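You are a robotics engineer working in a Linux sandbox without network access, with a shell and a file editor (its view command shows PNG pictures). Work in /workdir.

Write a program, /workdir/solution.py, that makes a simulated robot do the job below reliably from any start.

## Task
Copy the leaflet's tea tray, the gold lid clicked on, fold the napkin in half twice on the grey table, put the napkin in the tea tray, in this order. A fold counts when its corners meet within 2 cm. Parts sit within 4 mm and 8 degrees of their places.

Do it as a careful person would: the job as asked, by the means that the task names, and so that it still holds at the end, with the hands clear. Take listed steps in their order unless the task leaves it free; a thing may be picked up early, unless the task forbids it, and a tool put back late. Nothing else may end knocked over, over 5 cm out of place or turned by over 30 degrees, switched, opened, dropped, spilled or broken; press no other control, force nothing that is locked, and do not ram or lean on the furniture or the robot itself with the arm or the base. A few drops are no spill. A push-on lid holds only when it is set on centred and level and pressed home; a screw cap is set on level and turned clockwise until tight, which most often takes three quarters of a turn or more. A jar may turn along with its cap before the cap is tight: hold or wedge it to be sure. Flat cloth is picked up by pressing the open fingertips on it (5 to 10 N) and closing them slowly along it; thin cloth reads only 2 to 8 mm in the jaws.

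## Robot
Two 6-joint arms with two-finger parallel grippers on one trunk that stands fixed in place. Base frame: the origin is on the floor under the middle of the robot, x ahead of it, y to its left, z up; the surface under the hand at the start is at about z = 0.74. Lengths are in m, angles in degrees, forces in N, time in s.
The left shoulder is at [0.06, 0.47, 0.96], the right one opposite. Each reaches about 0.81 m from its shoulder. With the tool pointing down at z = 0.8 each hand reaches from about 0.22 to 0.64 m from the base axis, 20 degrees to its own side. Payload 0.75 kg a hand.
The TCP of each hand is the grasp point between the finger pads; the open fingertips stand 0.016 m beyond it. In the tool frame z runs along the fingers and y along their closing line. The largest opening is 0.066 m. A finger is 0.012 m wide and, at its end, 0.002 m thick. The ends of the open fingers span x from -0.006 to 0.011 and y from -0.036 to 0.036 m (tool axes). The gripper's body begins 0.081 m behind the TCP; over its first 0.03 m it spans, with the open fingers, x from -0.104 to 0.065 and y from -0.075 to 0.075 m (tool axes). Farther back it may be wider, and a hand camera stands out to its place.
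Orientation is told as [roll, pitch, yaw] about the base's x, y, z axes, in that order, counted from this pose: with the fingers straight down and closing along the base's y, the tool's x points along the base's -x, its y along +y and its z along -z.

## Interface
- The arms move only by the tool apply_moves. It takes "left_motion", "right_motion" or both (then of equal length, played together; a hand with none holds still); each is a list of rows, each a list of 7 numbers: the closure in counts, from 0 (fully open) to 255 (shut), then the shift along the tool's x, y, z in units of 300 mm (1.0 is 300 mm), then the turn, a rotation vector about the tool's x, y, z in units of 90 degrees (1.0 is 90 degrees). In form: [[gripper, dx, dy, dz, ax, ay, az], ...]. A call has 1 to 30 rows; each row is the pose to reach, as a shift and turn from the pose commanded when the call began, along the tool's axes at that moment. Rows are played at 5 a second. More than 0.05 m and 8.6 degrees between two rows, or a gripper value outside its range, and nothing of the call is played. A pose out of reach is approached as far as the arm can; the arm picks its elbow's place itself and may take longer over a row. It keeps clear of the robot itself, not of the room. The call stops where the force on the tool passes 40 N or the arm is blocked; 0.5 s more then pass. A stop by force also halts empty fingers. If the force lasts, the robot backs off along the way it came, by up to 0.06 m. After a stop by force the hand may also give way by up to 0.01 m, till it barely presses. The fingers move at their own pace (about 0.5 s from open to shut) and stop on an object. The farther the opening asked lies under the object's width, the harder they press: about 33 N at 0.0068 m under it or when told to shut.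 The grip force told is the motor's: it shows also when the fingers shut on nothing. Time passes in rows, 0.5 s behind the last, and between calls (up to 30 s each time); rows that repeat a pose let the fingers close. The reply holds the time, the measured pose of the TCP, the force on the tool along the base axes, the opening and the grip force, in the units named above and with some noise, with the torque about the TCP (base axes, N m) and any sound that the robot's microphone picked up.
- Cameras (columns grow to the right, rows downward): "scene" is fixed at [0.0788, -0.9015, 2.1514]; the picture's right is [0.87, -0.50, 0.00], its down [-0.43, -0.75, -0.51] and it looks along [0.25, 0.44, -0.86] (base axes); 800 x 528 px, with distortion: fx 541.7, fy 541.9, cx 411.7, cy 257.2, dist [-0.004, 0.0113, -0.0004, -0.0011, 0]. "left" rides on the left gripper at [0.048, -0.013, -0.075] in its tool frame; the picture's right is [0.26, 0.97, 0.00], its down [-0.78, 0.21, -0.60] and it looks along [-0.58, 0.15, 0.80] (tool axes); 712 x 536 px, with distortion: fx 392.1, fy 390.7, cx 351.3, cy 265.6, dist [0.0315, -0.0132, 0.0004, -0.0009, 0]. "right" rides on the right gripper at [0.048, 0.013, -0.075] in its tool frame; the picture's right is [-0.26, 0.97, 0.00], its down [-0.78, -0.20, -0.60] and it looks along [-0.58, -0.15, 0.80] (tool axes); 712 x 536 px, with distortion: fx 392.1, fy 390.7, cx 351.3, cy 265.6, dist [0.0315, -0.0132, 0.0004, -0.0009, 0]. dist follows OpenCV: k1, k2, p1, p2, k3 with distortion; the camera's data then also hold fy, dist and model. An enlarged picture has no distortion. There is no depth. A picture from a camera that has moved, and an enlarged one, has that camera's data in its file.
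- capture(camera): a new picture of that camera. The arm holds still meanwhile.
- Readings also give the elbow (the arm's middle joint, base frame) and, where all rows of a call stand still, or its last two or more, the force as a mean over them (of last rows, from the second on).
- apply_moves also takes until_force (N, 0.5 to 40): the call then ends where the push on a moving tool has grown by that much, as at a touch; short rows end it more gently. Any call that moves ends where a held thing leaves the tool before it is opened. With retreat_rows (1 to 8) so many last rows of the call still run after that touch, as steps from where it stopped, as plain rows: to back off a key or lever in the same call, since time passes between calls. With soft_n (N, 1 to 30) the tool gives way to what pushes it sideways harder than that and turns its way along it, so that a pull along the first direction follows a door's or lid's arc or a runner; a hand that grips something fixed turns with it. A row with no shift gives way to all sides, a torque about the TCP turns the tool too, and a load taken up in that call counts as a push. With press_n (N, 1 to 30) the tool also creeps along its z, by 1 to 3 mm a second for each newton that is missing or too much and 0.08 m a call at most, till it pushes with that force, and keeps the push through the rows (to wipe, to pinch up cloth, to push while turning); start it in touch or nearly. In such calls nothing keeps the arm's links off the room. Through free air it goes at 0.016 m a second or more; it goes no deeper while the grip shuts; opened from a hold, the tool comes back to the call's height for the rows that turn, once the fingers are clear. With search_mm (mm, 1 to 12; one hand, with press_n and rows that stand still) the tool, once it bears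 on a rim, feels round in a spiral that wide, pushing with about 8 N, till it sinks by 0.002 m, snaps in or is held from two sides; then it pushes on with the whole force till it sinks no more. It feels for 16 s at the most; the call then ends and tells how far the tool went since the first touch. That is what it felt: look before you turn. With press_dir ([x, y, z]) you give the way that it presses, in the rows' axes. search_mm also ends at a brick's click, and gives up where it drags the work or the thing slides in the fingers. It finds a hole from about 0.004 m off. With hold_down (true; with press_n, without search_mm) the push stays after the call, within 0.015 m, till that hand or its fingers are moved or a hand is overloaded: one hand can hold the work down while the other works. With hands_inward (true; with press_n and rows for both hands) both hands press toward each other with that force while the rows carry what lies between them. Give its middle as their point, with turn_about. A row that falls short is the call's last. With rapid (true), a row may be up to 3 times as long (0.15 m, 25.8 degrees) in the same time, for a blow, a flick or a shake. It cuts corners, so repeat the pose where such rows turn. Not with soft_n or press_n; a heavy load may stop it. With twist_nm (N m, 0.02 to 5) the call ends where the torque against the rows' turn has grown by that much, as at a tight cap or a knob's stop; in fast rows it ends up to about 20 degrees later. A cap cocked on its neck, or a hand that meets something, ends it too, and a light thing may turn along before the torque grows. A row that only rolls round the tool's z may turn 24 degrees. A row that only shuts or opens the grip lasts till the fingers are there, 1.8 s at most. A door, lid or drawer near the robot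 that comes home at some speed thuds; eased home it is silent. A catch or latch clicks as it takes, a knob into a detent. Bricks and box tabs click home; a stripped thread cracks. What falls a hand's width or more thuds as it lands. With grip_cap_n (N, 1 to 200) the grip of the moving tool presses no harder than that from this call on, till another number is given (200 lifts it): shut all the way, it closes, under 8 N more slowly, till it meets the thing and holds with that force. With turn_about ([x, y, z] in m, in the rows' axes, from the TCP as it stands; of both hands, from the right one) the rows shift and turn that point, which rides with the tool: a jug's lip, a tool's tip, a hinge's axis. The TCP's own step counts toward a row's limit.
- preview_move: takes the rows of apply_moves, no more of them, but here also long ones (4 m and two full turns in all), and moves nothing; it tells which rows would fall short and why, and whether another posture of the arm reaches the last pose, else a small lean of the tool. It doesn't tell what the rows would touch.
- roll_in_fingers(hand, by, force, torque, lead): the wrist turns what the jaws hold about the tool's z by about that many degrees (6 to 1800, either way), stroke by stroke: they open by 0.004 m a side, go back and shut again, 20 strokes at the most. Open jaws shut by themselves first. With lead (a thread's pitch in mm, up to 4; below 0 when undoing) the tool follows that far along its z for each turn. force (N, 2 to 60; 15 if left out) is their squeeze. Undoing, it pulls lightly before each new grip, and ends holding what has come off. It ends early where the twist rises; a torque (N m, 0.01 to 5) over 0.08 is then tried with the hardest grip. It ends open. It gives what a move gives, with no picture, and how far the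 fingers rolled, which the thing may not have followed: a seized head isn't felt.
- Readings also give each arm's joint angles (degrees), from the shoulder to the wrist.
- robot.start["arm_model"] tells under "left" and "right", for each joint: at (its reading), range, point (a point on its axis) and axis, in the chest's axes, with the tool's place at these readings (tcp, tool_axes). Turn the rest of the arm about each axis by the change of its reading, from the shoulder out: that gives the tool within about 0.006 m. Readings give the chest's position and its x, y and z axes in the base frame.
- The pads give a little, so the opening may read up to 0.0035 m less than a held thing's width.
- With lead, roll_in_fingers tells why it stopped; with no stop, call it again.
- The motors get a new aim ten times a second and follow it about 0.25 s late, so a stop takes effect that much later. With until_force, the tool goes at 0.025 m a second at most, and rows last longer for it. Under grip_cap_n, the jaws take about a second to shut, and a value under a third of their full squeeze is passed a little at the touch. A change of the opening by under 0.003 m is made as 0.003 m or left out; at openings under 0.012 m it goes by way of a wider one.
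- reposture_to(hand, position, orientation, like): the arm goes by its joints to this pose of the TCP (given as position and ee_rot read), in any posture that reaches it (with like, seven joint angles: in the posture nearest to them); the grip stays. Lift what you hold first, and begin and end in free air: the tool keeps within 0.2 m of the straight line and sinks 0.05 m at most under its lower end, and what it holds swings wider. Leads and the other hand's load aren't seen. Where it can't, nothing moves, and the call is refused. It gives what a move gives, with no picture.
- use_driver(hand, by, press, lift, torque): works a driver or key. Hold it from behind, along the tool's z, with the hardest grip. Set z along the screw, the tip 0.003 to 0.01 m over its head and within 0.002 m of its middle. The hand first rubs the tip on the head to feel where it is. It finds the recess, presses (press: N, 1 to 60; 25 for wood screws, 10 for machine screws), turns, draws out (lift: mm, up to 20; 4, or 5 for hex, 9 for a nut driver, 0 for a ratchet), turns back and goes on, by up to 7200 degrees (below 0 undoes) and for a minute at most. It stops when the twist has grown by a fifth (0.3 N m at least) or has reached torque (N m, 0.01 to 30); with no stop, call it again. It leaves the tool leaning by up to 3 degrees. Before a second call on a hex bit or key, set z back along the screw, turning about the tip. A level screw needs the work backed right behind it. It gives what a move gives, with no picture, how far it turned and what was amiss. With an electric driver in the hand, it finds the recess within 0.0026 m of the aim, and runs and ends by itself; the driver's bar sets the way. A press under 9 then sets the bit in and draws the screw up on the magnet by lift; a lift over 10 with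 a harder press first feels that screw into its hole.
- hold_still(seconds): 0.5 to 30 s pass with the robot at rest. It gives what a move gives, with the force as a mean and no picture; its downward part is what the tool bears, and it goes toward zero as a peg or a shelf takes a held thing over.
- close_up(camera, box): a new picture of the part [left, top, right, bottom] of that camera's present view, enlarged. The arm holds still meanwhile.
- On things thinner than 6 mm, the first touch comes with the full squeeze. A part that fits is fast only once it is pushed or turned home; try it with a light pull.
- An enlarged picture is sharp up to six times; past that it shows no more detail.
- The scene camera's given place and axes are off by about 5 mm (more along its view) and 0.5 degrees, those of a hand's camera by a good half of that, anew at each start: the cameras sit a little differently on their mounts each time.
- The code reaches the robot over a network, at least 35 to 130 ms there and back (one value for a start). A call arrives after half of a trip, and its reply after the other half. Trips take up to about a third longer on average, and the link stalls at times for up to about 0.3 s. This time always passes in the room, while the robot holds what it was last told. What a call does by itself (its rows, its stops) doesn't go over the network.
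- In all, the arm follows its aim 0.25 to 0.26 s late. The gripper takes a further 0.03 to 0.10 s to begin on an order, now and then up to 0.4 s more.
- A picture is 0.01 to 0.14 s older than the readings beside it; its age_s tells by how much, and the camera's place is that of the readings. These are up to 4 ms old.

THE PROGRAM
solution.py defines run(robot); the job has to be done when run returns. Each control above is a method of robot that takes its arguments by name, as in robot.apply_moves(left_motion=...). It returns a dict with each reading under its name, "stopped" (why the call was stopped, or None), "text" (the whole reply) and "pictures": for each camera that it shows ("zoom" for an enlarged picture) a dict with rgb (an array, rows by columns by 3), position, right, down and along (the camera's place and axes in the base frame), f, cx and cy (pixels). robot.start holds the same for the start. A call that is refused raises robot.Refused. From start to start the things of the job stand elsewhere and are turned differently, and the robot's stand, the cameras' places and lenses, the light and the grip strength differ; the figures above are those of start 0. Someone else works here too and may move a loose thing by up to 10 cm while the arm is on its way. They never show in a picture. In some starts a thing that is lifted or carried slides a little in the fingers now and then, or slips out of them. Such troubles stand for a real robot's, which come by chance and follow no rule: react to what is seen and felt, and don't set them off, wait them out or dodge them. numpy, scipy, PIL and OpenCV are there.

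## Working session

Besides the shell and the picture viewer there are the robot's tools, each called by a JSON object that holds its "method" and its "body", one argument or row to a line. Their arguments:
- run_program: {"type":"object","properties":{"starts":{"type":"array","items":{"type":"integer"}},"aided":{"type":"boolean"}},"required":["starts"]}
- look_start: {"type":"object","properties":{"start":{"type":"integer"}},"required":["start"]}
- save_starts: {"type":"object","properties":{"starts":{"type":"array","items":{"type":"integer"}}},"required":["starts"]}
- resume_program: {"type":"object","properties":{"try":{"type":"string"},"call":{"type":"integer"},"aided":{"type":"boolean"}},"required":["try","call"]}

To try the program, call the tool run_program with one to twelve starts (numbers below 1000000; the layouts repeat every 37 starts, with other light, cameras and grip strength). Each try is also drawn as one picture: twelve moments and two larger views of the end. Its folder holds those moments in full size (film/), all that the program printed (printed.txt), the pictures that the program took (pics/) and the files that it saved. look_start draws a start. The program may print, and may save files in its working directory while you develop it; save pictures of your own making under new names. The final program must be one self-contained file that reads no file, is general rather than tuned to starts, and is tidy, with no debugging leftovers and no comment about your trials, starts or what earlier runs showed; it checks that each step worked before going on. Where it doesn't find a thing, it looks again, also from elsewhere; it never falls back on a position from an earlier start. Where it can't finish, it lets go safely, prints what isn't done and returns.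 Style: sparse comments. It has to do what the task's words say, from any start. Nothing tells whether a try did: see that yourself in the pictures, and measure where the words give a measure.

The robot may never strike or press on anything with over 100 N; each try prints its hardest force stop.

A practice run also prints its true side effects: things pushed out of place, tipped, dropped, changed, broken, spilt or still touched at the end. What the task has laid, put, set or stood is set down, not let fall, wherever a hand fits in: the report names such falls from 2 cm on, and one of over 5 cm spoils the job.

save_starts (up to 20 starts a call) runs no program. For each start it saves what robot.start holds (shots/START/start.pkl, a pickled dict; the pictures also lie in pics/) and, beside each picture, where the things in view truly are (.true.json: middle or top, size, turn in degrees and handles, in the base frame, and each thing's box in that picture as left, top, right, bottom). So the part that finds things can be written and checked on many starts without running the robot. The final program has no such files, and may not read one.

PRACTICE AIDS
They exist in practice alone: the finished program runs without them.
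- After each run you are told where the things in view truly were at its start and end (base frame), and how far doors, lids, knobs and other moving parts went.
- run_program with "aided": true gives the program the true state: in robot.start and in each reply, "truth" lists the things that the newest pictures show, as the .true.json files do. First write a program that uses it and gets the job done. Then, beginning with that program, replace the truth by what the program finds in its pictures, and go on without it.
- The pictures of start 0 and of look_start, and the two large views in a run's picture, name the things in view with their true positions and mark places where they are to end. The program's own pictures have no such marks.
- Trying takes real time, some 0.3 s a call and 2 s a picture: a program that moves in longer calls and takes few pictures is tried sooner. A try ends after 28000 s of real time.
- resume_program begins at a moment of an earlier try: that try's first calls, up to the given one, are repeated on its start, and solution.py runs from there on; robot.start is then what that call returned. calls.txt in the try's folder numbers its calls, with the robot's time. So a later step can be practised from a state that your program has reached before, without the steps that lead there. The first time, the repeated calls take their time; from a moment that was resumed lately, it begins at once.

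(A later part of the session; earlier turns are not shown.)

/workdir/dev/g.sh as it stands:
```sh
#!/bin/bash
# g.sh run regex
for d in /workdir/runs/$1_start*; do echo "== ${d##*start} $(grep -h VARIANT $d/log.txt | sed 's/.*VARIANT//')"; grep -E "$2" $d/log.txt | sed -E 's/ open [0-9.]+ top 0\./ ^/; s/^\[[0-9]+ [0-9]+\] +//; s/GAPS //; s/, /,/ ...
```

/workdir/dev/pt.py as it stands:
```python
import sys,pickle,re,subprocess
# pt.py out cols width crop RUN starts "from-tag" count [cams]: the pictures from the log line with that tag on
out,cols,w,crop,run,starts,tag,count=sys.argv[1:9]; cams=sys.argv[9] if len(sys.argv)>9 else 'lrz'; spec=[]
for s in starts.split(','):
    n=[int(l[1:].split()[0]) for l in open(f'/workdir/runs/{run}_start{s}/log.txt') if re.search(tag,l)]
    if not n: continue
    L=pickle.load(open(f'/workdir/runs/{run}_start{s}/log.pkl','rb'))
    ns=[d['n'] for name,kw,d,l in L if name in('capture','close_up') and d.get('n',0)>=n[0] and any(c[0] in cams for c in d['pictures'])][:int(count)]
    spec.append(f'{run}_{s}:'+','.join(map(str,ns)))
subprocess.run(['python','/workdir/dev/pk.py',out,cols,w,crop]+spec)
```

```bash
cd /workdir; dev/g.sh 043 "2 laid|FOLD 2|3 pinched|3 laid|IN TRAY|tilts" 120 | head -90; sed -n '/def fold_again/,$p' dev/t_j2.py
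```

```text
== 12  (12, 0, 30, 0, 5)
2 laid [[15,2,0],[-5,9,1],[31,-26,-1],[11,-19,0]] ^773
tilts [0,49] [10,29]
FOLD 2 [[16,2,0],[-5,9,1],[36,-23,-1],[15,-16,0]] ^774
3 pinched [[13,9,0],[-4,8,1],[33,-12,-1],[16,-13,0]] ^782
3 laid [[10,17,-7],[-3,-11,1],[29,22,-21],[16,-6,-13]] ^804
IN TRAY [[12,18,-7],[-3,-10,1],[31,22,-21],[16,-6,-13]] ^772
== 123  (16, 0, 10, 18, 8)
2 laid [[49,5,-4],[40,-2,0],[18,-88,-4],[9,-95,0]] ^786
tilts [0,49] [10,10]
FOLD 2 [[50,4,-4],[40,-2,0],[18,-90,-4],[8,-96,0]] ^782
3 pinched [[58,10,-4],[40,0,0],[27,-84,-4],[9,-94,0]] ^783
3 laid [[51,37,-3],[40,40,0],[25,-3,-3],[14,0,0]] ^791
IN TRAY [[51,37,-4],[40,41,0],[25,-3,-4],[14,1,0]] ^789
== 160  (12, -2, 30, 0, 3)
2 laid [[16,1,1],[0,9,0],[14,-9,0],[-2,-1,-1]] ^769
tilts [0,48] [10,29]
FOLD 2 [[16,2,1],[0,9,0],[14,-9,0],[-2,-2,-1]] ^773
3 pinched [[18,7,1],[-1,8,0],[17,-3,0],[-2,-2,-1]] ^772
3 laid [[29,34,1],[0,4,0],[27,29,0],[-2,-1,-1]] ^786
IN TRAY [[29,32,1],[1,4,0],[27,26,0],[-1,-2,-1]] ^773
== 197  (12, -2, 10, 12, 3)
2 laid [[8,1,0],[-7,8,1],[30,-8,-1],[15,-1,0]] ^792
tilts [0,49] [10,10]
FOLD 2 [[9,1,0],[-4,11,1],[28,-12,-1],[15,-2,0]] ^779
3 pinched [[10,1,0],[-5,10,1],[30,-9,-1],[15,0,0]] ^786
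3 laid [[12,25,-4],[-6,5,1],[28,24,-20],[10,4,-15]] ^786
IN TRAY [[12,24,-5],[-6,5,1],[28,23,-21],[10,4,-15]] ^779
== 234  (16, -2, 30, 0, 5)
2 laid [[116,49,0],[193,45,0],[18,-37,0],[95,-41,0]] ^785
tilts [0,49] [10,29]
FOLD 2 [[117,52,0],[193,45,0],[19,-35,0],[95,-42,0]] ^785
3 pinched [[122,55,0],[193,47,0],[20,-35,0],[91,-43,0]] ^785
3 laid [[76,91,-1],[201,107,12],[24,-9,-1],[149,7,12]] ^791
IN TRAY [[76,92,0],[201,107,12],[24,-8,0],[149,7,12]] ^784
== 271  (16, -2, 10, 18, 5)
2 laid [[9,-2,0],[-2,8,0],[9,-55,0],[-2,-45,0]] ^772
tilts [0,49] [10,10]
FOLD 2 [[10,-2,0],[-3,10,0],[11,-58,0],[-2,-46,0]] ^774
3 pinched [[9,0,0],[-1,8,0],[3,-50,0],[-7,-42,0]] ^784
3 laid [[11,1,-1],[1,18,0],[-6,-25,-1],[-16,-8,0]] ^794
IN TRAY [[11,1,-1],[1,18,0],[-6,-25,-1],[-16,-8,0]] ^783
== 308  (12, 2, 30, 0, 8)
2 laid [[-12,-17,0],[24,90,0],[-20,-110,0],[16,-3,0]] ^774
tilts [0,49] [10,29]
FOLD 2 [[-12,-17,0],[22,90,0],[-19,-110,0],[15,-3,0]] ^772
3 pinched [[8,8,-1],[15,92,0],[10,-83,-1],[17,1,0]] ^781
3 laid [[6,10,-7],[-6,26,0],[20,-13,-7],[8,3,0]] ^798
IN TRAY [[6,10,-7],[-6,26,0],[20,-14,-7],[8,2,0]] ^777
== 345  (12, 2, 10, 18, 8)
2 laid [[11,-1,-1],[4,13,0],[13,-14,-1],[6,0,0]] ^772
tilts [0,49] [10,10]
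FOLD 2 [[12,-1,-1],[6,16,0],[11,-18,-1],[5,-1,0]] ^766
3 pinched [[13,6,0],[6,15,0],[13,-9,-1],[6,0,-1]] ^791
3 laid [[14,4,-2],[8,14,0],[8,-5,-2],[2,5,0]] ^806
IN TRAY [[14,3,-2],[8,14,0],[8,-6,-2],[2,5,0]] ^783
== 382  (16, 2, 30, 0, 3)
2 laid [[4,1,0],[-1,79,0],[19,-77,0],[14,1,0]] ^778
tilts [0,49] [10,29]
FOLD 2 [[5,1,0],[-1,79,0],[21,-76,0],[15,2,0]] ^771
3 pinched [[6,3,-1],[-3,78,0],[24,-72,-1],[15,3,0]] ^768
3 laid [[19,31,0],[23,46,0],[8,-13,0],[12,2,0]] ^786
IN TRAY [[19,31,0],[23,46,0],[8,-13,0],[12,2,0]] ^782
== 419  (16, 2, 10, 12, 3)
2 laid [[118,58,0],[62,36,0],[38,14,0],[-18,-8,0]] ^776
tilts [0,49] [9,10]
FOLD 2 [[120,59,0],[63,36,0],[40,14,0],[-17,-9,0]] ^77
3 pinched [[114,79,0],[58,47,0],[41,23,0],[-15,-9,0]] ^771
3 laid [[108,105,-18],[58,49,0],[36,52,-18],[-14,-4,0]] ^778
IN TRAY [[109,104,-19],[58,49,0],[37,51,-19],[-14,-4,0]] ^773
== 49  (12, 0, 10, 12, 5)
2 laid [[17,2,0],[3,16,0],[13,-16,0],[-1,-2,0]] ^772
tilts [0,49] [10,10]
FOLD 2 [[18,2,0],[4,17,0],[13,-17,0],[-1,-2,0]] ^766
3 pinched [[19,8,0],[3,17,0],[15,-10,0],[-1,-1,0]] ^785
3 laid [[15,24,-16],[-3,11,0],[17,13,-17],[-1,0,-1]] ^793
IN TRAY [[16,25,-17],[-3,10,0],[18,14,-18],[-1,-1,-1]] ^784
== 86  (16, 0, 30, 0, 8)
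2 laid [[32,11,1],[76,-15,0],[-47,-66,-13],[-3,-92,-14]] ^782
tilts [0,49] [10,29]
FOLD 2 [[32,11,0],[76,-15,0],[-48,-67,-11],[-4,-93,-11]] ^782
3 pinched [[33,11,2],[75,-12,0],[-47,-69,-11],[-5,-92,-13]] ^782
3 laid [[34,11,10],[73,-8,0],[-46,-69,-11],[-7,-88,-21]] ^78
IN TRAY [[34,11,10],[73,-8,0],[-46,-69,-11],[-7,-88,-21]] ^78
    def fold_again(self, c, near, far, along, across):
        L, R = self.left, self.right
        hd = heading_of(across)
        poses = {L: (far - V['li'] * across + V['dl'] * along, hand_axes(hd, 6)), R: (near + (V['in'] + 0.0022) * across + V['dr'] * along, hand_axes(hd + 2, 40))}
        self.approach(poses, 0.053, 0.025)
        d = edge_beyond(R.look(), near, -across, self.floor[R], 0.02); LOG('  edge seen', d and round(d * 1000, 1))
        poses[R] = poses[R][0] - (d or 0) * across, poses[R][1]
        forces = {R: 7, L: 9}
        self.touch_down(poses, forces)
        LOG('  inset', ' '.join(str(e and round(float(e) * 1000, 1)) for e in self.insets(R)))
        LOG('  pressed', [((a.tips()[:2] - poses[a][0]) * 1000).round(1).tolist() for a in self.arms])
        self.work_jaws(forces, 0)
        R.look(); GAPS('2 pinched'); LOG('  open', [arm.read('opening') for arm in self.arms], [((a.tips()[:2] - poses[a][0]) * 1000).round(1).tolist() for a in self.arms])
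        half = norm(L.tips() - R.tips()) / 2 + V['t2']; mid = np.array([R.tips()[0] + half, (L.tips() + R.tips())[1] / 2])
        self.lift(self.arms, 0.02)

        def pose(y, height, wish=0):
            leans, wishes, poses = {R: 40, L: np.interp(y, (0.02, 0.12), (16, 6))}, {R: wish * V['rt'], L: wish * 10}, {}
            for arm in self.arms:
                tips = np.array([mid[0] + arm.outward * half, y, self.floor[arm] + height])
                poses[arm] = arm.tilted(tips, turn(np.radians([wishes[arm], 0, 0])) @ hand_axes(0, leans[arm]), Y)
            self.tilt = [round(np.degrees(np.arcsin(poses[arm][1][2, 1]))) for arm in self.arms]
            return poses
        glide([pose(mid[1], 0.05), pose(mid[1] + 0.01, 0.12), pose(mid[1] + 0.02, 0.19)], 0.012)
        ZOOM(at(mid, .85), .12); R.look(); GAPS('2 hang0'); LOG('  open', [arm.read('opening') for arm in self.arms], self.tilt)
        end = V['end']
        way = np.array([(0, 0.166), (0.075, 0.152), (0.115, 0.125), (0.16, 0.075), (0.215, V['h'])])
        glide([pose(end + 0.215, 0.186), pose(end + 0.215, 0.166)], 0.012); t0 = self.tilt
        for arm in self.arms:
            arm.resync()
        run = np.r_[0, np.cumsum(norm(np.diff(way, axis=0)))]
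        marks = np.r_[np.linspace(0, run[-1] - 0.012, 1 + int(np.ceil((run[-1] - 0.012) / 0.045)))[1:], run[-1] - 0.003, run[-1]]
        stops = [pose(end + 0.215 - np.interp(s, run, way[:, 0]), np.interp(s, run, way[:, 1]), s / run[-1]) for s in marks]
        send({arm: arm.aims_for([arm.drawn_in(tips - ax @ PINCH, ax) for tips, ax in (stop[arm] for stop in stops)]) for arm in self.arms}, rapid=True)
        ZOOM(np.array([mid[0], .08, .75]), .12); GAPS('2 laid'); LOG('  tilts', t0, self.tilt)
        self.base = (L.tips() + R.tips())[:2] / 2
        if V['stand']:
            glide([pose(end + 0.004, 0.009, 1)], 0.004)
            self.base = (L.tips() + R.tips())[:2] / 2
            send({arm: [arm.aim] for arm in self.arms}, [0.024])
            glide([pose(end + 0.004, 0.05)], 0.008)
        else:
            send({arm: [arm.aim] for arm in self.arms}, [0.018])
            glide([pose(end - 0.02, 0.024, 1), pose(end - 0.024, 0.045)], 0.008)
        for arm in self.arms:
            arm.open_to(FULL_OPENING)
            arm.resync()
        glide([{arm: (arm.tips() + [0.03 * arm.outward, 0.05 * arm.outward, 0.05], arm.pose()[1]) for arm in self.arms}], 0.025)
        for arm in self.arms:
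            self.bench.park(arm)
        return np.array([mid[0], end + 0.065])

    @staticmethod
    def work_jaws(forces, opening, still=(0, 0), pace=0.0052, extra=0.002):
        for _ in range(5):
            start = max(arm.read("opening") for arm in forces)
            end = max(opening, 0.014)
            widths = np.r_[np.linspace(start, end, 2 + int(abs(start - end) / pace)) if abs(start - end) > 0.004 else [], opening]
            shifts = (start - np.r_[widths[1:], opening]) / 2 + extra * np.sign(start - opening)
            poses = {arm: forward(arm.side, arm.aim) for arm in forces}
            plans = {arm: [inverse(arm.side, place + shift * at(still, 0), axes) for shift in shifts] for arm, (place, axes) in poses.items()}
            if not send(plans, widths)["stopped"]:
                break
            for arm in forces:
                arm.open_to(min(other.read("opening") for other in forces))
            press(forces)
        for arm in forces:
            arm.open_to(opening)

    def put_in_tray(self, outline):
        arm, tray, corners, depth = self.right, self.bench.tray, outline.corners(), V['depth']
        along = unit(corners[1] - corners[0])
        inward, crease = turned(along, 90), corners[:2].mean(0)
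        band = (outline.rim[abs((outline.rim - crease) @ along) < 0.02] - crease) @ inward
        point = crease + (np.median(band[band < 0.08]) + depth / 2 - 0.008) * inward
        opening = depth + 0.016
        LOG('  crease from base', round((point - (depth / 2 - 0.008) * inward - self.base) @ inward * 1000, 1))
        if V['stand']:
            along, inward, opening = X, Y, 0.056
            point = np.array([crease[0], self.base[1] + V['stand'] - opening / 2])
        poses = {arm: (point, turn(at(along, 0) * np.radians(2)) @ hand_axes(heading_of(along), 20))}
        self.approach(poses, opening, 0.045)
        arm.look()
        self.touch_down({arm: poses[arm]}, {arm: V['F']})
        arm.look(); inner = arm.tips()[:2] + inward * arm.read('opening') / 2
        self.work_jaws({arm: V['F']}, 0, inward, extra=V['extra'])
        LOG('PINCH 3', arm.read('opening'), 'inner moved', ((arm.tips()[:2] + inward * arm.read('opening') / 2 - inner) * 1000).round(1)); arm.look(); GAPS('3 pinched')
        self.lift([arm], 0.02)
        basin = tray.place + tray.axes @ at(BASIN.mean(0), 0)

        def pose(y, height, roll):
            return {arm: arm.tilted(basin + tray.axes @ [0.012, y, height], turn(np.radians([roll, 0, 0])) @ hand_axes(0, 8), Y)}

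        end = -0.085; r0, r1 = V['rolls']
        self.lift([arm], V['H'] - 0.002, -0.01 * inward)
        arm.look(); GAPS('3 lifted'); LOG('  open', arm.read('opening'))
        glide([pose(min(TRAY_HALF[1] + 0.03, arm.tips()[1] - basin[1] - 0.05), V['H'], r0), pose(TRAY_HALF[1] - 0.06, V['H'] + 0.003, r0), pose(end + 0.04, V['H'] - 0.002, r0), pose(end, 0.02, r1)], 0.01)
        arm.look(); GAPS('3 laid')
        arm.set_opening(0.018)
        glide([pose(end - 0.025, 0.03, r1), pose(end - 0.035, 0.08, r1)], 0.008)
        arm.open_to(FULL_OPENING)
        guess = basin[:2] + [0.012 - 0.06, end + 0.15]
        self.bench.travel(arm, self.bench.view_pose(arm, at(guess, 0.75), 0.17, -20)); arm.resync()
        view = arm.look(); GAPS('IN TRAY'); LOG('SPREAD TRAY', SPREAD())
        self.floor[arm] = basin[2] + 0.009
        k = OWN()
        shift = np.array([0.012, 0.018]) if k is None else (k[3] - k[0])[:2] - [0.004, 0.002]
        steps = np.arange(-0.04, 0.04, 0.0005)
        points = guess + np.linspace(-0.008, 0.008, 9)[:, None, None] * X + steps[:, None] * Y
        colours = view.sample(view.project(np.dstack([points, np.full(points.shape[:2], basin[2] + 0.008)])))
        red = np.log((colours[..., 0] + 5) / (colours[..., 1] + 5)).mean(0)
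        fall = np.array([red[i - 8:i].mean() - red[i:i + 8].mean() for i in range(8, len(red) - 8)])
        edge = guess + steps[8 + np.argmax(fall)] * Y
        LOG('  edge', ((edge - guess) * 1000).round(1), 'fall', fall.max().round(2), 'shift', (shift * 1000).round(1))
        if shift[1] > 0.005:
            way = turned(Y, np.clip(heading_of(shift) - 90, -35, 0))
            amount = min(shift @ way, 0.03)
            anchor = edge - 0.004 * Y + 0.05 * way[0] * X
            opening = 0.056
            poses = {arm: (anchor - opening / 2 * way, hand_axes(heading_of(way) - 90, 6))}
            self.approach(poses, opening, 0.03)
            self.touch_down(poses, {arm: V['Fa']})
            arm.look()
            self.work_jaws({arm: V['Fa']}, opening - amount, way, extra=0.001)
            arm.look(); GAPS('RUBBED')
            self.lift([arm], 0.04)
            arm.open_to(FULL_OPENING)
            self.bench.travel(arm, self.bench.view_pose(arm, at(guess, 0.75), 0.17, -20))
            arm.look()
        GAPS('END'); LOG('SPREAD END', SPREAD())

def main(robot):
    global GAPS,NAP,ZOOM,SPREAD,OWN
    def OWN(): return own(robot)
    def GAPS(tag): gaps(robot,tag)
    def NAP(): nap(robot,'  ')
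    def ZOOM(p,h): zoom_at(robot,p,h)
    def SPREAD(): return spread(robot)
    k=variant(robot)
    row=[(12,0,30,0,5),(12,0,10,12,5),(16,0,30,0,8),(16,0,10,18,8),(12,-2,30,0,3),(12,-2,10,12,3),(16,-2,30,0,5),(16,-2,10,18,5),(12,2,30,0,8),(12,2,10,18,8),(16,2,30,0,3),(16,2,10,12,3)][k]
    V.update(li=.016,dl=.002,dr=.001,F=9,H=.033,rolls=(5,15),tilt1=0,end=.02,h=.016,t2=row[1]/1000,rt=row[2],stand=row[3]/1000,Fa=row[4],depth=.03,extra=.003); V['in']=row[0]/1000; LOG('VARIANT',row)
    b=prepare(robot); N=N5(b); R,L=b.right,b.left
    c=N.survey([(.45,.1),(.45,-.1)]).corners() if own(robot) is None else own(robot)[[1,2,3,0],:2]
    N.fold_once(N.pinch_midline(c),.445,.05); N.withdraw(); mid=np.array([.385,.05])
    if hasattr(robot,'nap') and isinstance(robot.nap,np.ndarray): rect(mid,.086,.1715)
    st=N.strip(mid); GAPS('FOLD 1')
    mid=N.fold_again(*st)
    if hasattr(robot,'nap') and isinstance(robot.nap,np.ndarray): rect(mid,.086,.086)
    o=N.look_at(R,mid+box_corners((-.1,-.1),(.1,.1)),60,Outline(b.tray)); GAPS('FOLD 2'); LOG('SPREAD',spread(robot))
    ZOOM(at(mid,.75),.12)
    N.put_in_tray(o)
```

```bash
cd /workdir; python dev/pt.py dev/n090.jpg 5 400 - 043 12,197,160,345,49 "2 hang0" 1 z; python dev/pt.py dev/n091.jpg 5 400 - 043 12,197,160,345,49 "2 laid" 1 z;  python dev/pt.py dev/n092.jpg 5 400 - 043 12,197,160,345,49 "FOLD 2" 1 r; python dev/pt.py dev/n093.jpg 5 400 - 046 12,197,160,345,271 "2 laid" 1 z; python - <<'E'
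import cv2,numpy as np
im=[cv2.imread(f'/workdir/dev/n09{i}.jpg') for i in range(4)]; print([i.shape for i in im]); cv2.imwrite('/workdir/dev/n094.jpg',np.vstack(im))
E
```

```text
5
5
5
5
[(300, 2000, 3), (300, 2000, 3), (300, 2000, 3), (300, 2000, 3)]
```

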